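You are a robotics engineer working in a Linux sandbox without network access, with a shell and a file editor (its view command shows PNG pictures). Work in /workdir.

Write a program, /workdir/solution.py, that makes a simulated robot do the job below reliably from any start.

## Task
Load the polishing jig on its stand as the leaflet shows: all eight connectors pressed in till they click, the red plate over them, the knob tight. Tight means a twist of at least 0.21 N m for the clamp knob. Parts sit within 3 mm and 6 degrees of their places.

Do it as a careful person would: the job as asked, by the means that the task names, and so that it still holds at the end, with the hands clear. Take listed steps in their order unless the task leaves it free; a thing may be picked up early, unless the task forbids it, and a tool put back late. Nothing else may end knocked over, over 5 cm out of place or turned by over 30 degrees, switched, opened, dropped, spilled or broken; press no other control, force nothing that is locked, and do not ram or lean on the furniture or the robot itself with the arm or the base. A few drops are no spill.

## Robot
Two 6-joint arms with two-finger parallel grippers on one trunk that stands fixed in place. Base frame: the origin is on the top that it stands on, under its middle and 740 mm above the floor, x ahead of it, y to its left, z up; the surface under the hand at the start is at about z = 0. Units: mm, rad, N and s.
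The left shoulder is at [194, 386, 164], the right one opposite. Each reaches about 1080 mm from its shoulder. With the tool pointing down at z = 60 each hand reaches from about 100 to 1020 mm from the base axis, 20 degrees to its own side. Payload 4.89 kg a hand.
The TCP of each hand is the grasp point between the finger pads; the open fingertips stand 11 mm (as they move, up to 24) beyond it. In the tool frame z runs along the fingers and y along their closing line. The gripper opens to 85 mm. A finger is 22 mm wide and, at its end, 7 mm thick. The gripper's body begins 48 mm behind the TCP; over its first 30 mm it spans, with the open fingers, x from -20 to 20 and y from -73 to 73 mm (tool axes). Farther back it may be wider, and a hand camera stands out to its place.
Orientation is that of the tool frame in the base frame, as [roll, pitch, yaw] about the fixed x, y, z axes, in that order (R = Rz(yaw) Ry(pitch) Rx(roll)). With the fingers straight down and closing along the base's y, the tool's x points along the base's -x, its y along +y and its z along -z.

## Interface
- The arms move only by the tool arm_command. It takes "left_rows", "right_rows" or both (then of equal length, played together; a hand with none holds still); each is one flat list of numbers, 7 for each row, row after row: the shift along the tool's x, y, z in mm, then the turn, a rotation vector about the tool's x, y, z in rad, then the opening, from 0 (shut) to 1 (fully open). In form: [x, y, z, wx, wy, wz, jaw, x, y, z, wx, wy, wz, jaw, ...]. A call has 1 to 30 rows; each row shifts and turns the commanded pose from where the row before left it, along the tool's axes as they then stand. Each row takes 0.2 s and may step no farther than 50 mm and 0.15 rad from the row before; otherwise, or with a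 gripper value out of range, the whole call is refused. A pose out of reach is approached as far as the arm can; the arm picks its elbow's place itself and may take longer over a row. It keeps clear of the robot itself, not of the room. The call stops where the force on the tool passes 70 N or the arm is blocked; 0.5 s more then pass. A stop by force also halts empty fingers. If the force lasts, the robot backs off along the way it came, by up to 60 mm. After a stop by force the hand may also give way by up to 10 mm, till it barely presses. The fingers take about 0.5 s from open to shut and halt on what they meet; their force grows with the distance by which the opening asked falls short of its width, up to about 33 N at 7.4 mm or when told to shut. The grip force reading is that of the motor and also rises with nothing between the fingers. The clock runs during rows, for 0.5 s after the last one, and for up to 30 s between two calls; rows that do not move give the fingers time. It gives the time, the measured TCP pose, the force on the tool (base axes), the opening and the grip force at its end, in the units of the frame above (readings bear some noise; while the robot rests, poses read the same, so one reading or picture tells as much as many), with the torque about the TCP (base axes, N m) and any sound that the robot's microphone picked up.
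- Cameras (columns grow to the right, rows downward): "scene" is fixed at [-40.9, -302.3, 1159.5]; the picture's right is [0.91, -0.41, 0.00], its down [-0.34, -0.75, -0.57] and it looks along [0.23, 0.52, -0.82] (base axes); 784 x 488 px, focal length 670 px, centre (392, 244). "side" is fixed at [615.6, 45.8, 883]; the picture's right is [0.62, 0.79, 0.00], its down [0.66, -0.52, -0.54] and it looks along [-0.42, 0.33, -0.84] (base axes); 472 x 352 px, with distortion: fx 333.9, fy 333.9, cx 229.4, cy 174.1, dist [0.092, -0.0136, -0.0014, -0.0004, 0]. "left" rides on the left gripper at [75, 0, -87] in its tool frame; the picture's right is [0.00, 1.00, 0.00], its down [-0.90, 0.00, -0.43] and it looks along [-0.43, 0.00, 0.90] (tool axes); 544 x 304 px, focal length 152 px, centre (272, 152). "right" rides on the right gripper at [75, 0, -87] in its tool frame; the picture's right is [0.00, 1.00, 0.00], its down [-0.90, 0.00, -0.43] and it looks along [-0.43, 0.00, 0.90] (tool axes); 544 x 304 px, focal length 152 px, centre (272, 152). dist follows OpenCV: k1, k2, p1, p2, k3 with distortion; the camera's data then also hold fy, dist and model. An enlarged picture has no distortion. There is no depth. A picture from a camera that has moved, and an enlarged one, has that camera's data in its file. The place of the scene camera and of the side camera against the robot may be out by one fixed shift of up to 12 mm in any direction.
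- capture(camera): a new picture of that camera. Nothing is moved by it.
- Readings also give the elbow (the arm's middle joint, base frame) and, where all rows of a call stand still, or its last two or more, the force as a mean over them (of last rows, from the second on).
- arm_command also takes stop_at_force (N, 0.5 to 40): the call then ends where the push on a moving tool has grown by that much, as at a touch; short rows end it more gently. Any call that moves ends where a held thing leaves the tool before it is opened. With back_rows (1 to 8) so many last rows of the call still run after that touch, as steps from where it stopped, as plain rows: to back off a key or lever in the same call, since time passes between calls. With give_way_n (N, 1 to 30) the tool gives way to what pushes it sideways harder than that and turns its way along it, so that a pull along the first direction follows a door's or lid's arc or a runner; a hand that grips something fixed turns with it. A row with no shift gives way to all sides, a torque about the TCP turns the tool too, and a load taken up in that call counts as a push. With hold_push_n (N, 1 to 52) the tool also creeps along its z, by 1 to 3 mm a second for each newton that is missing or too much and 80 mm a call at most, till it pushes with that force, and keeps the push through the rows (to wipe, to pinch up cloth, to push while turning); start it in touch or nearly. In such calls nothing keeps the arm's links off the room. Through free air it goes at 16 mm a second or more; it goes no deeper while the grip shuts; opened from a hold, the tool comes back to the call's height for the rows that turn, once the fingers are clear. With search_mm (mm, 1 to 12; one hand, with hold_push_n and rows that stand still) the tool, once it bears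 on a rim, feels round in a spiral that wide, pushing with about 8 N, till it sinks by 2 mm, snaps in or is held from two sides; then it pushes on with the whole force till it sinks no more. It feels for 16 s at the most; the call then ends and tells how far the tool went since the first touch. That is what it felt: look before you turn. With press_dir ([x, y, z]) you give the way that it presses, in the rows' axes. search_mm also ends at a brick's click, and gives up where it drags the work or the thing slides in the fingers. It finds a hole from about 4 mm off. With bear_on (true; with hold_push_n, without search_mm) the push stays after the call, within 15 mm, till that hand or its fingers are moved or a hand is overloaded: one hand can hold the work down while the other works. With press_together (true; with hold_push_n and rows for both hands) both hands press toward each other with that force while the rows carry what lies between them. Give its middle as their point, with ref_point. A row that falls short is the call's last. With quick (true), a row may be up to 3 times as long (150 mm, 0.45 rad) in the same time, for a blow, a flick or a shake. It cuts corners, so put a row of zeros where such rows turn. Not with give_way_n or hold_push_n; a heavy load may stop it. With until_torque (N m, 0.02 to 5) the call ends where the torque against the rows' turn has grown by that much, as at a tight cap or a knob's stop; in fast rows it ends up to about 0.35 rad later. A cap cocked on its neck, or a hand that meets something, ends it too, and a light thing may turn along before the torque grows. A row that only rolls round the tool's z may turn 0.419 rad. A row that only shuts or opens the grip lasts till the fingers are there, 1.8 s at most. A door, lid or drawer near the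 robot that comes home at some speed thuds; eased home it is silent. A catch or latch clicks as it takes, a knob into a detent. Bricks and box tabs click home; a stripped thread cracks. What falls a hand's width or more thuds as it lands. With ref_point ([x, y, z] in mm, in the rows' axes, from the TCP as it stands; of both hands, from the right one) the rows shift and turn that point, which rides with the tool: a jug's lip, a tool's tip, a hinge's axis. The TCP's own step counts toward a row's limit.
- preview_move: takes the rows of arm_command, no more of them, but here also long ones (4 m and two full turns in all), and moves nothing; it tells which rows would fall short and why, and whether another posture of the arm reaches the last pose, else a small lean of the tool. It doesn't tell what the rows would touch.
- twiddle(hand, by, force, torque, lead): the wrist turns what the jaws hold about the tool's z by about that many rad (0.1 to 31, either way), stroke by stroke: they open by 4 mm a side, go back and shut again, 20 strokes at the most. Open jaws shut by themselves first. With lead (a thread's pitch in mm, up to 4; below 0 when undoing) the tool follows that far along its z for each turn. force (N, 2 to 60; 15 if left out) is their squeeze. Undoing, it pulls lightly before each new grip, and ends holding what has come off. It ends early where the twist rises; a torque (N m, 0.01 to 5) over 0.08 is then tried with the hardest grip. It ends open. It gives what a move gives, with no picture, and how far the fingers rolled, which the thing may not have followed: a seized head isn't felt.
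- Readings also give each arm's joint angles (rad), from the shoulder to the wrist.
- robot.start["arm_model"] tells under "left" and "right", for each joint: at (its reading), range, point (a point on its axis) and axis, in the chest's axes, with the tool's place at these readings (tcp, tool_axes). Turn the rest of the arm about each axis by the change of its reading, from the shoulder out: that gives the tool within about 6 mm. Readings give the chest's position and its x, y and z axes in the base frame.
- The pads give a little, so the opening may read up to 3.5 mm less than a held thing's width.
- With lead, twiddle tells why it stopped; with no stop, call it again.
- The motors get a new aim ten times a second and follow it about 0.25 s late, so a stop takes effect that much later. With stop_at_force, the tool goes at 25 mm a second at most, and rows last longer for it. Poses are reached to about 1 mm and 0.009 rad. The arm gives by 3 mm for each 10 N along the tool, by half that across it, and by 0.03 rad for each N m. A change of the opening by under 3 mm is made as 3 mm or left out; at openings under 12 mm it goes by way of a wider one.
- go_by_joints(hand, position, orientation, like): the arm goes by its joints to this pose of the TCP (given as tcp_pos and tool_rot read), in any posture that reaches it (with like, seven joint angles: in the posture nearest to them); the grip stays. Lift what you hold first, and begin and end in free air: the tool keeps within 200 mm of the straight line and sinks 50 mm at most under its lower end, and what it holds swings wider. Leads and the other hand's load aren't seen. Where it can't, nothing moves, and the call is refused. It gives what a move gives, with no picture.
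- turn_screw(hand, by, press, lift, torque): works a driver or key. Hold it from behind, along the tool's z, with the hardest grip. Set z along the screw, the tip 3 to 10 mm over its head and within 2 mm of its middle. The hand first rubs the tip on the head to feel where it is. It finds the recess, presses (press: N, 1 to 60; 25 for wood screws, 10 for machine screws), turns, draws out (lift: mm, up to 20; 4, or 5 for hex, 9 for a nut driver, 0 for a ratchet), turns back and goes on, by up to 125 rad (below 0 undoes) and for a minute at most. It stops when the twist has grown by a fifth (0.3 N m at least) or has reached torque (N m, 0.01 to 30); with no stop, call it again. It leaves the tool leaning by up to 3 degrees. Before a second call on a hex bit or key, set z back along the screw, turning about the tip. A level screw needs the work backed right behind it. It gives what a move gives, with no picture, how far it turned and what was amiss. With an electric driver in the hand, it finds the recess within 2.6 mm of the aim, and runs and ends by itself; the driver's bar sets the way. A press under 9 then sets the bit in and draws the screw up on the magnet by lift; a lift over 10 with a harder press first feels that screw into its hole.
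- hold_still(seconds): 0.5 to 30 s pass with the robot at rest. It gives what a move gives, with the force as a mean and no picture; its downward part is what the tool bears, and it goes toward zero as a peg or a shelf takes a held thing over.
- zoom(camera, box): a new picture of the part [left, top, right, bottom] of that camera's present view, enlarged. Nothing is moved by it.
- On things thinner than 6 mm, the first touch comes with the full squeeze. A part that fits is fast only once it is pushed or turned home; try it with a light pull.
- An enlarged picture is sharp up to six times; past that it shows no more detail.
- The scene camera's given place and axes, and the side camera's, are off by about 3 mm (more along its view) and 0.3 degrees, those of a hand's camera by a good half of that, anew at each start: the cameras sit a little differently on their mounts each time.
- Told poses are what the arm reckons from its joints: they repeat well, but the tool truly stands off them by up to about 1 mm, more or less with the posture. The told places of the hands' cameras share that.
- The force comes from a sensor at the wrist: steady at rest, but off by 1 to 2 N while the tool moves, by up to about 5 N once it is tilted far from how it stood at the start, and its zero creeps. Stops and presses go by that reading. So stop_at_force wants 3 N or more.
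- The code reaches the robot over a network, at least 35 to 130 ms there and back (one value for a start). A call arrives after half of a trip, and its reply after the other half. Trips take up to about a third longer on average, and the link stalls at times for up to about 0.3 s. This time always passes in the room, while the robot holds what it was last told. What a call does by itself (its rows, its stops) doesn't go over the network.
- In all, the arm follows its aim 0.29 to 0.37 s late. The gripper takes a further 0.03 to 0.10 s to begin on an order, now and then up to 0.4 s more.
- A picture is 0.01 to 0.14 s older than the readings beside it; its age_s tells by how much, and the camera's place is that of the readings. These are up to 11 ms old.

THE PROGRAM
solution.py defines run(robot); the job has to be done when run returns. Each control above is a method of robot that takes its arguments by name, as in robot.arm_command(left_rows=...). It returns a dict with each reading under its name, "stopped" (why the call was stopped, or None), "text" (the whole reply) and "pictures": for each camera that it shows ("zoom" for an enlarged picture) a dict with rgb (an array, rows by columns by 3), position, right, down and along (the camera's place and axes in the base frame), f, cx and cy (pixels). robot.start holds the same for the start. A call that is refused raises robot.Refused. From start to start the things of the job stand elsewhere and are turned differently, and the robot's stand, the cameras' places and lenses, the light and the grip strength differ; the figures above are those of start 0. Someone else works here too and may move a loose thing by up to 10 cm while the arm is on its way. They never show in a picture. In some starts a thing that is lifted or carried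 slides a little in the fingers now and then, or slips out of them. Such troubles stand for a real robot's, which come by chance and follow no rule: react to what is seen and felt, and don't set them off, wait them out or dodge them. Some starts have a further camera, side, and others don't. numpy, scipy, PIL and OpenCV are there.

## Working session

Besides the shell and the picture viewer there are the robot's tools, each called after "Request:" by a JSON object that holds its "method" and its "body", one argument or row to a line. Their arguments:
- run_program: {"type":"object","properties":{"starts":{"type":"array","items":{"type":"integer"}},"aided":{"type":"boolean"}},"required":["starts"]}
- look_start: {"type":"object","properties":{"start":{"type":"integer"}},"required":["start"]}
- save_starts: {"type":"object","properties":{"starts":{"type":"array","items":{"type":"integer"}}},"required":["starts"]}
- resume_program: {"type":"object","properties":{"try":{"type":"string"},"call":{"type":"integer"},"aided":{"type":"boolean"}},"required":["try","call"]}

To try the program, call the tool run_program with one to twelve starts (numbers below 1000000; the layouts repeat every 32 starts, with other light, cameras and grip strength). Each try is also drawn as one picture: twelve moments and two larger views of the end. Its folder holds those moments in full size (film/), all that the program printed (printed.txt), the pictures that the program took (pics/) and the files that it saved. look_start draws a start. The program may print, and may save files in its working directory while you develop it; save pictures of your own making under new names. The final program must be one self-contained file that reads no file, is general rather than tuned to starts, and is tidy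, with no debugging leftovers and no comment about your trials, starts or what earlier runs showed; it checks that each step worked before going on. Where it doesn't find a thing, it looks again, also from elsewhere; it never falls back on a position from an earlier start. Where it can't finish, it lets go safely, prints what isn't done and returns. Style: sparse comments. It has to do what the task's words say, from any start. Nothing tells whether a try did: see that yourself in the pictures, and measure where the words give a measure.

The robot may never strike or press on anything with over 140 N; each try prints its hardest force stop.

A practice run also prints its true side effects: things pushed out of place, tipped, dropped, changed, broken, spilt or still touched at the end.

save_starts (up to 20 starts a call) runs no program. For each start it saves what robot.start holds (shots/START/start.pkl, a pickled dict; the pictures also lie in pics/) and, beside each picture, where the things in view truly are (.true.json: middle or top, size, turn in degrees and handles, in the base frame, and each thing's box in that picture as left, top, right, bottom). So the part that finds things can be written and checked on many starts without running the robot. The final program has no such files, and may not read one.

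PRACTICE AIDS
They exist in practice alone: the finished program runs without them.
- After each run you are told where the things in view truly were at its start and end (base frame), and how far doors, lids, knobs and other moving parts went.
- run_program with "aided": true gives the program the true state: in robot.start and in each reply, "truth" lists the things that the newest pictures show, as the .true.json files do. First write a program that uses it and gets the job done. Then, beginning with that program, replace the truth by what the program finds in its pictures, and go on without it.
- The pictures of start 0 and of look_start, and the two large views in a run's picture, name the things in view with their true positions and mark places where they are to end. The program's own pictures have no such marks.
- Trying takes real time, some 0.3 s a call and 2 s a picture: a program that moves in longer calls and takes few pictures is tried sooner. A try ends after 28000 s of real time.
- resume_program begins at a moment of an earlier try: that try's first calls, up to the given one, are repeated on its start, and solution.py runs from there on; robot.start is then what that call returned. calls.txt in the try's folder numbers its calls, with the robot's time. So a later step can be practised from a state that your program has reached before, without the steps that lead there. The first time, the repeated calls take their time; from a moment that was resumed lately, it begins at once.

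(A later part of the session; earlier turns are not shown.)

```bash
cd /workdir && ls && cat build.sh && wc -l src/*.py solution.py && cat tools/exp6.py
```

```text
__pycache__
build.sh
exp1.py
exp2.py
exp3.py
exp4.py
exp5.py
exp6.py
out
pics
runs
shim.py
shots
solution.py
src
start0
tools
#!/bin/bash
# build.sh [final]
cd /workdir
if [ "$1" = final ]; then cat src/*.py | grep -v '# dbg$' > solution.py; else cat src/*.py tools/dbg.py $1 > solution.py; fi
python3 -m py_compile solution.py
    79 src/00_head.py
    83 src/10_shapes.py
    43 src/15_parts.py
   170 src/20_fit.py
   146 src/30_find.py
   115 src/35_loose.py
   358 src/40_hand.py
   136 src/50_plan.py
   221 src/60_bench.py
   157 src/62_handling.py
   149 src/65_stray.py
   239 src/70_job.py
  2009 solution.py
  3905 totalcat: tools/exp6.py: No such file or directory
```

```bash
cd /workdir && cat exp6.py tools/dbg.py tools/which.py | cut -c1-200
```

```text
# start: {part: [(share, moving), ...]} for its successive carries; None = leave alone
DROPS = {
    7: dict(), 25: dict(knob=[(0.5, 1)]), 18: dict(plate=[(0.7, 1), (0.95, 0)]),
    0: dict(jig=[(0.6, 1), (0.8, 0)], plate=[(0.5, 1)], knob=[(0.9, 1), (0.7, 0)]),
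    1: dict(jig=[(0.75, 1), (0.5, 0)], connector={2: (0.5, 1)}, knob=[(1.0, 0), (0.8, 1)]),
    5: dict(jig=[(0.9, 0)], connector={0: (0.6, 1)}, plate=[(0.85, 1), (0.6, 0)]),
    8: dict(jig=[(0.55, 0), (1.0, 0)], plate=[(1.0, 0)], knob=[(0.6, 1), (0.4, 0)]),
    10: dict(jig=[(0.4, 1), (0.7, 1)], plate=[(0.75, 0), (0.5, 1)], knob=[(0.8, 0)]),
    13: dict(connector={1: (0.8, 1), 7: (1.0, 0)}, knob=[(0.7, 1), (0.7, 1), (0.7, 1)]),
    15: dict(plate=[(0.3, 1), (0.3, 0)], knob=[(0.5, 0), (0.85, 0)])}
WEDGES = {7: {0: 0.07, 1: -0.07, 2: 0.1}, 25: {0: -0.1, 1: 0.05, 3: 0.12}, 15: {0: 0.09, 2: -0.09, 4: 0.06, 5: -0.12}}
_count = {}
def sabotage(job, hand, place):
    name = hand.load.name
    if hand.load.grip is not GRIPS[name]: return
    k = _count.get(name, 0); _count[name] = k + 1; _count['wedge'] = name == 'connector' and WEDGES.get(which(job.robot), {}).get(k)
    plan = DROPS.get(which(job.robot), {}).get(name, [])
    todo = plan.get(k) if isinstance(plan, dict) else plan[k] if k < len(plan) else None
    if not todo: return
    share, moving = todo
    wide = hand.load.grip.width + 14
    path = hand.steps(hand.way_to(hover(place @ inv(hand.load.held), place)), 30, SWING)
    path = [hand.dodge(T) for T in path]
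    d = np.r_[0, np.cumsum([gap(a, b) for a, b in zip(path, path[1:])])]
    k = max(1, int(np.searchsorted(d, share * d[-1] - 1e-3)))
    if moving:
        rows = np.array(hand.rows(path[1:k + 3], 40, .15)); rows[max(0, k - 1):, 6] = wide / 85
        for i in range(0, len(rows), 30): hand.read(job.robot.arm_command(**{hand.name + '_rows': rows[i:i + 30].ravel().tolist()}))
        hand.aim = hand.tcp
    else: hand.move(*path[1:k + 1])
    hand.grip(wide)
    raise Setback('let go on purpose')
def wedge_test(goal, load):
    a = _count.get('wedge'); _count['wedge'] = None
    if not a: return goal
    note('WEDGE', a)
    at = goal @ load.held @ pose([0, 0, 6])
    return at @ pose([0, 0, 0], turn([a * .7, a * .7, 0])) @ inv(at) @ goal


import pickle as _pk, time as _time
np.set_printoptions(suppress=True, linewidth=200, precision=2)
SHOTS = []
_T0 = _time.time()
def _fmt(x):
    if isinstance(x, Fit): return f"{_fmt(x.T)} sc {x.score:.2f} n {x.count}"
    if isinstance(x, np.ndarray) and x.shape == (4, 4): return f"[{x[0,3]:.1f} {x[1,3]:.1f} {x[2,3]:.1f} y{np.degrees(yaw_of(x)):.1f} t{np.degrees(tilt_of(x)):.1f}]"
    if isinstance(x, np.ndarray) and x.ndim == 1: return '[' + ' '.join(f'{v:.2f}' if abs(v) < 10 else f'{v:.1f}' for v in x) + ']'
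    return round(float(x), 2) if isinstance(x, (float, np.floating)) else x
def note(*a):
    with open('log.txt', 'a') as f: print(*map(_fmt, a), file=f)
_look = Hand.look
def _look2(self, *a, **k):
    v = _look(self, *a, **k)
    d = dict(rgb=v.rgb, f=v.f, cx=v.centre[0], cy=v.centre[1], frame=v.frame, tcp=self.tcp, w=self.opening, hand=self.name, t=self.time, mount=self.mount)
    with open('shots.pkl', 'ab') as f: _pk.dump(d, f)
    SHOTS.append(1); v.n = len(SHOTS) - 1
    return v
Hand.look = _look2
_read = Hand.read
def _read2(self, r):
    _read(self, r); self.time = r['time']
    extra = {k[:40]: (v[:150].replace('stopped in ', '').replace('the force on the tool changed by as much as was asked; the commanded pose now lies', 'FORCE')[:110] if isinstance(v, str) else v) for 
    note('!' if extra else '.', r['time'], self.name[0], self.tcp[:3, 3], 'f', self.force, 'tq', self.torque, 'w', self.opening, extra or '')
    return r
Hand.read = _read2
_cal = Hand.calibrate
def _cal2(self):
    _cal(self); note('CAL', self.name, self.calibration, self.mount[:3, 3] - CAMERA_MOUNT[:3, 3])
Hand.calibrate = _cal2
_run = run
def run(robot):
    try: _run(robot)
    finally: note('REAL', _time.time() - _T0)
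TRUTH = [[]]
_TN = dict(jig='eight-port jig', plate='hold-down plate', knob='clamp knob', connector='unpolished connector')
_MID = dict(jig=34.5, plate=11, knob=10, connector=27.5)
class _Spy:
    def __init__(s, r): s.r = r; s.start = r.start; s.Refused = r.Refused
    def __getattr__(s, k):
        f = getattr(s.r, k)
        def g(**kw):
            out = f(**kw)
            if k in ('zoom', 'capture') and 'truth' in out: TRUTH[0] = out['truth']
            return out
        return g
def true_held(tool, name, held):
    if not len(TRUTH[0]): return ''
    L = TRUTH[0]['things'] if isinstance(TRUTH[0], dict) else TRUTH[0]
    p = apply(tool @ held, [0, 0, _MID[name]])
    L = [t for t in L if t['name'] == _TN[name]]
    if not L: return ''
    t = min(L, key=lambda t: norm(t['centre'] - p))
    return f"{_fmt((t['centre'] - p) @ tool[:3, :3])} yaw {wrap(t['yaw'] - np.degrees(yaw_of(tool @ held)), 180):.0f} tilt {t.get('tilt')}"
def checkpoint(job, label):
    t = max(h.time for h in job.hands)
    note('STEP', label, t)
    st = dict(job={k: v for k, v in vars(job).items() if k not in ('robot', 'hands', 'active', 'room')}, active=job.active and job.active.name, time=t, label=label)
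    for h in job.hands: st[h.name] = {k: getattr(h, k) for k in ('mount', 'calibration', 'camera_errors', 'jaw', 'aim', 'first_swing')}
    start = {**job.robot.start, 'pictures': {k: {**v, 'rgb': v['rgb'][:0]} for k, v in job.robot.start['pictures'].items()}}
    with open('states.pkl', 'ab') as f: _pk.dump((start, st), f)
def slipped(job, step): pass
_run2 = run
def run(robot): _run2(_Spy(robot))
def undo_test(*a): pass
def sabotage(*a): pass
def wedge_test(goal, load): return goal


_POS = {(-40.9, -302.3, 1159.5): 0, (831.2, -578.4, 740.3): 1, (95.4, 1150.5, 686.9): 2, (910.5, 107.2, 744.5): 3, (773.0, -352.6, 936.8): 4, (846.9, -9.0, 706.9): 5, (858.6, 155.2, 834.2): 6, (-100.0
def which(robot): return _POS.get(tuple(map(float, robot.start['pictures']['scene']['position'])))
```

Request:
{"method": "run_program", "body": {
  "starts": [7,25,18,0,1,5,8,10,13,15],
  "aided": true
}}

```text
start 7: the program ran to its end; ended at 916 s after 698 calls; force stops 0; side effects: none; picture: runs/020_start7/film.png
truly, at the start (base frame, mm): eight-port jig middle [153.0, 672.0, 34.0], turned 146.0 degrees; hold-down plate middle [428.0, 507.0, 11.0], turned 58.0 degrees; clamp knob middle [199.0, 389.0, 10.0], turned -151.0 degrees; unpolished connector middle [207.0, 284.0, 44.0], turned -86.0 degrees; unpolished connector middle [210.0, 254.0, 44.0], turned -86.0 degrees; unpolished connector middle [212.0, 224.0, 44.0], turned -86.0 degrees; unpolished connector middle [214.0, 194.0, 44.0], turned -86.0 degrees; unpolished connector middle [255.0, 287.0, 44.0], turned -86.0 degrees; unpolished connector middle [258.0, 257.0, 44.0], turned -86.0 degrees; unpolished connector middle [260.0, 228.0, 44.0], turned -86.0 degrees; unpolished connector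 middle [262.0, 198.0, 44.0], turned -86.0 degrees; clamp bar middle [420.0, -125.0, 10.0], turned -89.0 degrees; plug saddle middle [340.0, -125.0, 18.0], turned -92.0 degrees; plug saddle middle [255.0, -125.0, 18.0], turned -88.0 degrees
truly, at the end (base frame, mm): eight-port jig middle [300.0, 420.0, 56.0], turned 90.0 degrees; hold-down plate middle [300.0, 419.0, 67.0], turned 43.0 degrees; clamp knob middle [300.0, 420.0, 88.0], turned 163.0 degrees; unpolished connector middle [329.0, 391.0, 58.0], turned 89.0 degrees; unpolished connector middle [340.0, 419.0, 58.0], turned 89.0 degrees; unpolished connector middle [329.0, 448.0, 58.0], turned -90.0 degrees; unpolished connector middle [300.0, 380.0, 58.0], turned 90.0 degrees; unpolished connector middle [272.0, 391.0, 58.0], turned -90.0 degrees; unpolished connector middle [272.0, 448.0, 58.0], turned -90.0 degrees; unpolished connector middle [260.0, 420.0, 58.0], turned 90.0 degrees; unpolished connector middle [301.0, 460.0, 58.0], turned 89.0 degrees; connector holder middle [235.0, 241.0, 13.0], turned -86.0 degrees; fixture base middle [300.0, -370.0, 57.0], turned -90.0 degrees; leaflet middle [624.0, 431.0, 133.0], turned -91.0 degrees; plug saddle middle [340.0, -125.0, 18.0], turned -92.0 degrees; plug saddle middle [255.0, -125.0, 18.0], turned -88.0 degrees
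The jig is loaded and its knob is tight.

start 25: the program ran to its end; ended at 1662 s after 1420 calls; force stops 0; side effects: none; picture: runs/020_start25/film.png
truly, at the start (base frame, mm): eight-port jig middle [215.0, 683.0, 34.0], turned -101.0 degrees; hold-down plate middle [405.0, 562.0, 11.0], turned -138.0 degrees; clamp knob middle [188.0, 334.0, 10.0], turned -53.0 degrees; unpolished connector middle [286.0, 288.0, 44.0], turned -94.0 degrees; unpolished connector middle [284.0, 258.0, 44.0], turned -94.0 degrees; unpolished connector middle [282.0, 228.0, 44.0], turned -94.0 degrees; unpolished connector middle [280.0, 198.0, 44.0], turned -94.0 degrees; unpolished connector middle [334.0, 285.0, 44.0], turned -94.0 degrees; unpolished connector middle [332.0, 255.0, 44.0], turned -94.0 degrees; unpolished connector middle [330.0, 225.0, 44.0], turned -94.0 degrees; unpolished connector middle [328.0, 195.0, 44.0], turned -94.0 degrees; clamp bar middle [420.0, -125.0, 10.0], turned -89.0 degrees; plug saddle middle [340.0, -125.0, 18.0], turned -92.0 degrees; connector holder middle [307.0, 241.0, 13.0], turned -94.0 degrees; plug saddle middle [255.0, -125.0, 18.0], turned -88.0 degrees; leaflet middle [619.0, 420.0, 133.0], turned -90.0 degrees
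truly, at the end (base frame, mm): eight-port jig middle [300.0, 420.0, 56.0], turned 90.0 degrees; hold-down plate middle [405.0, 562.0, 11.0], turned -138.0 degrees; clamp knob middle [188.0, 334.0, 10.0], turned -53.0 degrees; unpolished connector middle [286.0, 288.0, 44.0], turned -94.0 degrees; unpolished connector middle [328.0, 448.0, 58.0], turned 90.0 degrees; unpolished connector middle [282.0, 227.0, 44.0], turned -94.0 degrees; unpolished connector middle [263.0, 526.0, 4.0], turned 121.0 degrees; unpolished connector middle [329.0, 392.0, 58.0], turned 90.0 degrees; unpolished connector middle [340.0, 420.0, 58.0], turned -90.0 degrees; unpolished connector middle [330.0, 225.0, 44.0], turned -94.0 degrees; unpolished connector middle [380.0, 277.0, 5.0], turned -77.0 degrees; connector holder middle [307.0, 241.0, 13.0], turned -94.0 degrees; fixture base middle [300.0, -370.0, 57.0], turned -90.0 degrees; plug saddle middle [340.0, -125.0, 18.0], turned -92.0 degrees; plug saddle middle [255.0, -125.0, 18.0], turned -88.0 degrees; clamp bar middle [420.0, -125.0, 10.0], turned -89.0 degrees
Stopped, as the connector slipped out of the fingers. Not done: all eight connectors pressed in, the red plate over them, the knob tight.

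start 18: the program ran to its end; ended at 659 s after 552 calls; force stops 0; side effects: none; picture: runs/020_start18/film.png
truly, at the start (base frame, mm): eight-port jig middle [292.0, 196.0, 34.0], turned 37.0 degrees; hold-down plate middle [420.0, -113.0, 11.0], turned 71.0 degrees; clamp knob middle [144.0, -305.0, 10.0], turned -47.0 degrees; unpolished connector middle [308.0, -257.0, 44.0], turned -104.0 degrees; unpolished connector middle [301.0, -286.0, 44.0], turned -104.0 degrees; unpolished connector middle [293.0, -315.0, 44.0], turned -104.0 degrees; unpolished connector middle [286.0, -344.0, 44.0], turned -104.0 degrees; unpolished connector middle [355.0, -268.0, 44.0], turned -104.0 degrees; unpolished connector middle [347.0, -297.0, 44.0], turned -104.0 degrees; unpolished connector middle [340.0, -327.0, 44.0], turned -104.0 degrees; unpolished connector middle [332.0, -356.0, 44.0], turned -104.0 degrees; leaflet middle [628.0, -84.0, 133.0], turned -90.0 degrees; clamp bar middle [420.0, -625.0, 10.0], turned -89.0 degrees; plug saddle middle [340.0, -625.0, 18.0], turned -92.0 degrees; plug saddle middle [255.0, -625.0, 18.0], turned -88.0 degrees; leaflet middle [619.0, -870.0, 133.0], turned -90.0 degrees
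truly, at the end (base frame, mm): eight-port jig middle [300.0, -80.0, 56.0], turned 90.0 degrees; hold-down plate middle [369.0, -88.0, 51.0], turned 57.0 degrees; clamp knob middle [144.0, -305.0, 10.0], turned -47.0 degrees; unpolished connector middle [300.0, -120.0, 58.0], turned -89.0 degrees; unpolished connector middle [272.0, -108.0, 58.0], turned -90.0 degrees; unpolished connector middle [300.0, -40.0, 58.0], turned -90.0 degrees; unpolished connector middle [272.0, -51.0, 58.0], turned 90.0 degrees; unpolished connector middle [327.0, -108.0, 58.0], turned -90.0 degrees; unpolished connector middle [329.0, -52.0, 58.0], turned -90.0 degrees; unpolished connector middle [339.0, -79.0, 59.0], turned -90.0 degrees; unpolished connector middle [260.0, -80.0, 58.0], turned -90.0 degrees; leaflet middle [628.0, -84.0, 133.0], turned -90.0 degrees; connector holder middle [320.0, -306.0, 13.0], turned -104.0 degrees; plug saddle middle [340.0, -625.0, 18.0], turned -92.0 degrees; clamp bar middle [420.0, -625.0, 10.0], turned -89.0 degrees; plug saddle middle [255.0, -625.0, 18.0], turned -88.0 degrees
Stopped, as the plate can't be found. Not done: the red plate over them, the knob tight.

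start 0: the program ran to its end; ended at 1288 s after 1078 calls; force stops 0; side effects: none; picture: runs/020_start0/film.png
truly, at the start (base frame, mm): eight-port jig middle [283.0, 603.0, 34.0], turned -42.0 degrees; hold-down plate middle [423.0, 372.0, 11.0], turned -179.0 degrees; clamp knob middle [434.0, 262.0, 10.0], turned -81.0 degrees; unpolished connector middle [132.0, 268.0, 44.0], turned -70.0 degrees; unpolished connector middle [142.0, 240.0, 44.0], turned -70.0 degrees; unpolished connector middle [153.0, 212.0, 44.0], turned -70.0 degrees; unpolished connector middle [163.0, 184.0, 44.0], turned -70.0 degrees; unpolished connector middle [177.0, 285.0, 44.0], turned -70.0 degrees; unpolished connector middle [187.0, 256.0, 44.0], turned -70.0 degrees; unpolished connector middle [198.0, 228.0, 44.0], turned -70.0 degrees; unpolished connector middle [208.0, 200.0, 44.0], turned -70.0 degrees; leaflet middle [613.0, 309.0, 133.0], turned -89.0 degrees; clamp bar middle [420.0, -225.0, 10.0], turned -89.0 degrees; plug saddle middle [340.0, -225.0, 18.0], turned -92.0 degrees; connector holder middle [170.0, 234.0, 13.0], turned -70.0 degrees; plug saddle middle [255.0, -225.0, 18.0], turned -88.0 degrees
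truly, at the end (base frame, mm): eight-port jig middle [300.0, 320.0, 56.0], turned 90.0 degrees; hold-down plate middle [300.0, 320.0, 67.0], turned 180.0 degrees; clamp knob middle [327.0, 309.0, 74.0], turned -58.0 degrees; unpolished connector middle [272.0, 291.0, 59.0], turned 89.0 degrees; unpolished connector middle [300.0, 280.0, 58.0], turned -90.0 degrees; unpolished connector middle [300.0, 360.0, 58.0], turned 90.0 degrees; unpolished connector middle [260.0, 320.0, 58.0], turned -90.0 degrees; unpolished connector middle [328.0, 290.0, 58.0], turned 90.0 degrees; unpolished connector middle [340.0, 320.0, 59.0], turned -90.0 degrees; unpolished connector middle [328.0, 348.0, 58.0], turned 90.0 degrees; unpolished connector middle [272.0, 348.0, 59.0], turned -90.0 degrees; leaflet middle [619.0, -470.0, 133.0], turned -90.0 degrees; leaflet middle [613.0, 309.0, 133.0], turned -89.0 degrees; clamp bar middle [420.0, -225.0, 10.0], turned -89.0 degrees; plug saddle middle [340.0, -225.0, 18.0], turned -92.0 degrees
Stopped, as the knob can't be found. Not done: the knob tight.

start 1: the program ran to its end; ended at 911 s after 781 calls; force stops 0; side effects: none; picture: runs/020_start1/film.png
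truly, at the start (base frame, mm): eight-port jig middle [194.0, 74.0, 34.0], turned -111.0 degrees; hold-down plate middle [443.0, -192.0, 11.0], turned 173.0 degrees; clamp knob middle [293.0, -190.0, 10.0], turned -109.0 degrees; unpolished connector middle [256.0, -250.0, 44.0], turned -98.0 degrees; unpolished connector middle [252.0, -279.0, 44.0], turned -98.0 degrees; unpolished connector middle [248.0, -309.0, 44.0], turned -98.0 degrees; unpolished connector middle [244.0, -339.0, 44.0], turned -98.0 degrees; unpolished connector middle [304.0, -256.0, 44.0], turned -98.0 degrees; unpolished connector middle [300.0, -286.0, 44.0], turned -98.0 degrees; unpolished connector middle [296.0, -316.0, 44.0], turned -98.0 degrees; unpolished connector middle [291.0, -346.0, 44.0], turned -98.0 degrees; leaflet middle [624.0, -79.0, 133.0], turned -89.0 degrees; clamp bar middle [420.0, -625.0, 10.0], turned -89.0 degrees; plug saddle middle [340.0, -625.0, 18.0], turned -92.0 degrees; plug saddle middle [255.0, -625.0, 18.0], turned -88.0 degrees; leaflet middle [618.0, -870.0, 133.0], turned -90.0 degrees
truly, at the end (base frame, mm): eight-port jig middle [300.0, -80.0, 56.0], turned -90.0 degrees; hold-down plate middle [300.0, -80.0, 67.0], turned -179.0 degrees; clamp knob middle [300.0, -80.0, 95.0], turned -161.0 degrees; unpolished connector middle [300.0, -120.0, 58.0], turned -90.0 degrees; unpolished connector middle [272.0, -108.0, 58.0], turned -90.0 degrees; unpolished connector middle [300.0, -40.0, 58.0], turned -91.0 degrees; unpolished connector middle [272.0, -52.0, 58.0], turned 90.0 degrees; unpolished connector middle [328.0, -109.0, 58.0], turned -90.0 degrees; unpolished connector middle [340.0, -80.0, 58.0], turned -90.0 degrees; unpolished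 connector middle [260.0, -80.0, 58.0], turned -90.0 degrees; unpolished connector middle [328.0, -52.0, 58.0], turned -90.0 degrees; connector holder middle [274.0, -298.0, 13.0], turned -98.0 degrees; leaflet middle [624.0, -79.0, 133.0], turned -89.0 degrees
Stopped, as neither arm can bring the knob to its place. Not done: the knob tight.

start 5: the program ran to its end; ended at 795 s after 743 calls; force stops 0; side effects: none; picture: runs/020_start5/film.png
truly, at the start (base frame, mm): eight-port jig middle [226.0, 643.0, 34.0], turned -21.0 degrees; hold-down plate middle [378.0, 643.0, 11.0], turned -76.0 degrees; clamp knob middle [407.0, 264.0, 10.0], turned 133.0 degrees; unpolished connector middle [278.0, 313.0, 44.0], turned -83.0 degrees; unpolished connector middle [281.0, 283.0, 44.0], turned -83.0 degrees; unpolished connector middle [284.0, 253.0, 44.0], turned -83.0 degrees; unpolished connector middle [288.0, 224.0, 44.0], turned -83.0 degrees; unpolished connector middle [325.0, 318.0, 44.0], turned -83.0 degrees; unpolished connector middle [329.0, 289.0, 44.0], turned -83.0 degrees; unpolished connector middle [332.0, 259.0, 44.0], turned -83.0 degrees; unpolished connector middle [336.0, 229.0, 44.0], turned -83.0 degrees; clamp bar middle [370.0, -75.0, 10.0], turned -89.0 degrees; plug saddle middle [290.0, -75.0, 18.0], turned -92.0 degrees; plug saddle middle [205.0, -75.0, 18.0], turned -88.0 degrees; leaflet middle [569.0, -320.0, 133.0], turned -90.0 degrees; connector holder middle [307.0, 271.0, 13.0], turned -83.0 degrees
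truly, at the end (base frame, mm): eight-port jig middle [250.0, 470.0, 56.0], turned -90.0 degrees; hold-down plate middle [378.0, 643.0, 11.0], turned -76.0 degrees; clamp knob middle [407.0, 264.0, 10.0], turned 133.0 degrees; unpolished connector middle [290.0, 470.0, 58.0], turned -90.0 degrees; unpolished connector middle [278.0, 442.0, 59.0], turned -90.0 degrees; unpolished connector middle [250.0, 511.0, 58.0], turned -90.0 degrees; unpolished connector middle [221.0, 442.0, 59.0], turned 90.0 degrees; unpolished connector middle [222.0, 499.0, 59.0], turned -90.0 degrees; unpolished connector middle [250.0, 430.0, 59.0], turned 90.0 degrees; unpolished connector middle [267.0, 392.0, 34.0], turned 18.0 degrees; unpolished connector middle [210.0, 471.0, 58.0], turned 90.0 degrees; connector holder middle [307.0, 271.0, 13.0], turned -83.0 degrees; fixture base middle [250.0, -320.0, 57.0], turned -90.0 degrees; leaflet middle [569.0, -320.0, 133.0], turned -90.0 degrees; orange field plug middle [352.0, -490.0, 14.0], turned -88.0 degrees; plug saddle middle [290.0, -75.0, 18.0], turned -92.0 degrees
Stopped, as no connector can be brought to a free port. Not done: all eight connectors pressed in, the red plate over them, the knob tight.

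start 8: the program ran to its end; ended at 188 s after 152 calls; force stops 0; side effects: none; picture: runs/020_start8/film.png
truly, at the start (base frame, mm): eight-port jig middle [242.0, 696.0, 34.0], turned -79.0 degrees; hold-down plate middle [501.0, 689.0, 11.0], turned 150.0 degrees; clamp knob middle [324.0, 550.0, 10.0], turned -22.0 degrees; unpolished connector middle [233.0, 304.0, 44.0], turned -87.0 degrees; unpolished connector middle [235.0, 274.0, 44.0], turned -87.0 degrees; unpolished connector middle [236.0, 244.0, 44.0], turned -87.0 degrees; unpolished connector middle [238.0, 214.0, 44.0], turned -87.0 degrees; unpolished connector middle [281.0, 306.0, 44.0], turned -87.0 degrees; unpolished connector middle [283.0, 276.0, 44.0], turned -87.0 degrees; unpolished connector middle [284.0, 247.0, 44.0], turned -87.0 degrees; unpolished connector middle [286.0, 217.0, 44.0], turned -87.0 degrees; clamp bar middle [420.0, -125.0, 10.0], turned -89.0 degrees; plug saddle middle [340.0, -125.0, 18.0], turned -92.0 degrees; leaflet middle [591.0, 384.0, 133.0], turned -93.0 degrees; connector holder middle [260.0, 260.0, 13.0], turned -87.0 degrees; plug saddle middle [255.0, -125.0, 18.0], turned -88.0 degrees
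truly, at the end (base frame, mm): eight-port jig middle [300.0, 420.0, 56.0], turned -90.0 degrees; hold-down plate middle [501.0, 689.0, 11.0], turned 150.0 degrees; clamp knob middle [331.0, 546.0, 10.0], turned -18.0 degrees; unpolished connector middle [233.0, 304.0, 44.0], turned -87.0 degrees; unpolished connector middle [235.0, 274.0, 44.0], turned -87.0 degrees; unpolished connector middle [236.0, 244.0, 44.0], turned -87.0 degrees; unpolished connector middle [238.0, 214.0, 44.0], turned -87.0 degrees; unpolished connector middle [281.0, 306.0, 44.0], turned -87.0 degrees; unpolished connector middle [283.0, 276.0, 44.0], turned -87.0 degrees; unpolished connector middle [284.0, 247.0, 44.0], turned -87.0 degrees; unpolished connector middle [286.0, 217.0, 44.0], turned -87.0 degrees; leaflet middle [591.0, 384.0, 133.0], turned -93.0 degrees; fixture base middle [300.0, -370.0, 57.0], turned -90.0 degrees; plug saddle middle [340.0, -125.0, 18.0], turned -92.0 degrees; plug saddle middle [255.0, -125.0, 18.0], turned -88.0 degrees; clamp bar middle [420.0, -125.0, 10.0], turned -89.0 degrees
Stopped, as the jig can't be found. Not done: the jig on its stand, all eight connectors pressed in, the red plate over them, the knob tight.

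start 10: the program ran to its end; ended at 1216 s after 931 calls; force stops 0; side effects: none; picture: runs/020_start10/film.png
truly, at the start (base frame, mm): eight-port jig middle [192.0, 647.0, 34.0], turned 59.0 degrees; hold-down plate middle [390.0, 744.0, 11.0], turned 90.0 degrees; clamp knob middle [329.0, 461.0, 10.0], turned 56.0 degrees; unpolished connector middle [246.0, 286.0, 44.0], turned -90.0 degrees; unpolished connector middle [245.0, 256.0, 44.0], turned -90.0 degrees; unpolished connector middle [245.0, 226.0, 44.0], turned -90.0 degrees; unpolished connector middle [245.0, 196.0, 44.0], turned -90.0 degrees; unpolished connector middle [294.0, 286.0, 44.0], turned -90.0 degrees; unpolished connector middle [293.0, 256.0, 44.0], turned -90.0 degrees; unpolished connector middle [293.0, 226.0, 44.0], turned -90.0 degrees; unpolished connector middle [293.0, 196.0, 44.0], turned -90.0 degrees; clamp bar middle [370.0, -75.0, 10.0], turned -89.0 degrees; plug saddle middle [290.0, -75.0, 18.0], turned -92.0 degrees; plug saddle middle [205.0, -75.0, 18.0], turned -88.0 degrees; connector holder middle [269.0, 241.0, 13.0], turned -90.0 degrees; leaflet middle [569.0, -320.0, 133.0], turned -90.0 degrees
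truly, at the end (base frame, mm): eight-port jig middle [250.0, 470.0, 56.0], turned 89.0 degrees; hold-down plate middle [250.0, 470.0, 66.0], turned -91.0 degrees; clamp knob middle [250.0, 470.0, 87.0], turned 53.0 degrees; unpolished connector middle [279.0, 498.0, 58.0], turned -90.0 degrees; unpolished connector middle [290.0, 469.0, 58.0], turned -91.0 degrees; unpolished connector middle [251.0, 510.0, 58.0], turned -91.0 degrees; unpolished connector middle [222.0, 442.0, 58.0], turned 89.0 degrees; unpolished connector middle [222.0, 498.0, 58.0], turned -91.0 degrees; unpolished connector middle [278.0, 441.0, 58.0], turned -91.0 degrees; unpolished connector middle [250.0, 430.0, 58.0], turned 89.0 degrees; unpolished connector middle [210.0, 470.0, 59.0], turned 89.0 degrees; leaflet middle [523.0, 431.0, 133.0], turned -93.0 degrees; connector holder middle [269.0, 241.0, 13.0], turned -90.0 degrees; fixture base middle [250.0, -320.0, 57.0], turned -90.0 degrees; leaflet middle [569.0, -320.0, 133.0], turned -90.0 degrees; orange field plug middle [352.0, -490.0, 14.0], turned -88.0 degrees
The jig is loaded and its knob is tight.

start 13: the program ran to its end; ended at 1576 s after 1272 calls; force stops 0; side effects: none; picture: runs/020_start13/film.png
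truly, at the start (base frame, mm): eight-port jig middle [231.0, 611.0, 34.0], turned 85.0 degrees; hold-down plate middle [373.0, 637.0, 11.0], turned -168.0 degrees; clamp knob middle [436.0, 415.0, 10.0], turned -30.0 degrees; unpolished connector middle [256.0, 253.0, 44.0], turned -91.0 degrees; unpolished connector middle [256.0, 223.0, 44.0], turned -91.0 degrees; unpolished connector middle [255.0, 193.0, 44.0], turned -91.0 degrees; unpolished connector middle [255.0, 163.0, 44.0], turned -91.0 degrees; unpolished connector middle [304.0, 253.0, 44.0], turned -91.0 degrees; unpolished connector middle [304.0, 223.0, 44.0], turned -91.0 degrees; unpolished connector middle [303.0, 193.0, 44.0], turned -91.0 degrees; unpolished connector middle [303.0, 163.0, 44.0], turned -91.0 degrees; leaflet middle [626.0, 440.0, 133.0], turned -89.0 degrees; clamp bar middle [420.0, -125.0, 10.0], turned -89.0 degrees; connector holder middle [279.0, 208.0, 13.0], turned -91.0 degrees; plug saddle middle [340.0, -125.0, 18.0], turned -92.0 degrees; plug saddle middle [255.0, -125.0, 18.0], turned -88.0 degrees
truly, at the end (base frame, mm): eight-port jig middle [300.0, 420.0, 56.0], turned 90.0 degrees; hold-down plate middle [300.0, 420.0, 67.0], turned 135.0 degrees; clamp knob middle [393.0, 432.0, 15.0], turned -102.0 degrees; unpolished connector middle [272.0, 391.0, 59.0], turned -90.0 degrees; unpolished connector middle [329.0, 392.0, 58.0], turned 90.0 degrees; unpolished connector middle [339.0, 420.0, 58.0], turned 90.0 degrees; unpolished connector middle [300.0, 380.0, 58.0], turned 90.0 degrees; unpolished connector middle [260.0, 420.0, 58.0], turned 90.0 degrees; unpolished connector middle [272.0, 448.0, 58.0], turned 91.0 degrees; unpolished connector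 middle [328.0, 448.0, 59.0], turned -89.0 degrees; unpolished connector middle [300.0, 460.0, 58.0], turned 90.0 degrees; connector holder middle [279.0, 208.0, 13.0], turned -91.0 degrees; fixture base middle [300.0, -370.0, 57.0], turned -90.0 degrees; plug saddle middle [340.0, -125.0, 18.0], turned -92.0 degrees; plug saddle middle [255.0, -125.0, 18.0], turned -88.0 degrees; clamp bar middle [420.0, -125.0, 10.0], turned -89.0 degrees
Stopped, as neither arm can bring the knob to its place. Not done: the knob tight.

start 15: the program ran to its end; ended at 921 s after 738 calls; force stops 0; side effects: none; picture: runs/020_start15/film.png
truly, at the start (base frame, mm): eight-port jig middle [316.0, 668.0, 34.0], turned 165.0 degrees; hold-down plate middle [366.0, 502.0, 11.0], turned -66.0 degrees; clamp knob middle [343.0, 373.0, 10.0], turned -145.0 degrees; unpolished connector middle [353.0, 299.0, 44.0], turned -118.0 degrees; unpolished connector middle [339.0, 272.0, 44.0], turned -118.0 degrees; unpolished connector middle [324.0, 246.0, 44.0], turned -118.0 degrees; unpolished connector middle [310.0, 219.0, 44.0], turned -118.0 degrees; unpolished connector middle [395.0, 276.0, 44.0], turned -118.0 degrees; unpolished connector middle [381.0, 250.0, 44.0], turned -118.0 degrees; unpolished connector middle [367.0, 223.0, 44.0], turned -118.0 degrees; unpolished connector middle [353.0, 197.0, 44.0], turned -118.0 degrees; leaflet middle [569.0, 470.0, 133.0], turned -90.0 degrees; clamp bar middle [370.0, -75.0, 10.0], turned -89.0 degrees; plug saddle middle [290.0, -75.0, 18.0], turned -92.0 degrees; connector holder middle [353.0, 248.0, 13.0], turned -118.0 degrees; plug saddle middle [205.0, -75.0, 18.0], turned -88.0 degrees
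truly, at the end (base frame, mm): eight-port jig middle [250.0, 469.0, 56.0], turned 90.0 degrees; hold-down plate middle [403.0, 493.0, 11.0], turned -109.0 degrees; clamp knob middle [343.0, 373.0, 10.0], turned -145.0 degrees; unpolished connector middle [249.0, 509.0, 58.0], turned 90.0 degrees; unpolished connector middle [289.0, 468.0, 58.0], turned -90.0 degrees; unpolished connector middle [222.0, 498.0, 58.0], turned 90.0 degrees; unpolished connector middle [250.0, 429.0, 58.0], turned 90.0 degrees; unpolished connector middle [279.0, 442.0, 58.0], turned 90.0 degrees; unpolished connector middle [278.0, 498.0, 58.0], turned 90.0 degrees; unpolished connector middle [222.0, 442.0, 58.0], turned 90.0 degrees; unpolished connector middle [209.0, 469.0, 58.0], turned 90.0 degrees; leaflet middle [569.0, 470.0, 133.0], turned -90.0 degrees; connector holder middle [353.0, 248.0, 13.0], turned -118.0 degrees; fixture base middle [250.0, -320.0, 57.0], turned -90.0 degrees; leaflet middle [569.0, -320.0, 133.0], turned -90.0 degrees; orange field plug middle [352.0, -490.0, 14.0], turned -88.0 degrees
Stopped, as the fingers missed the plate. Not done: the red plate over them, the knob tight.
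```

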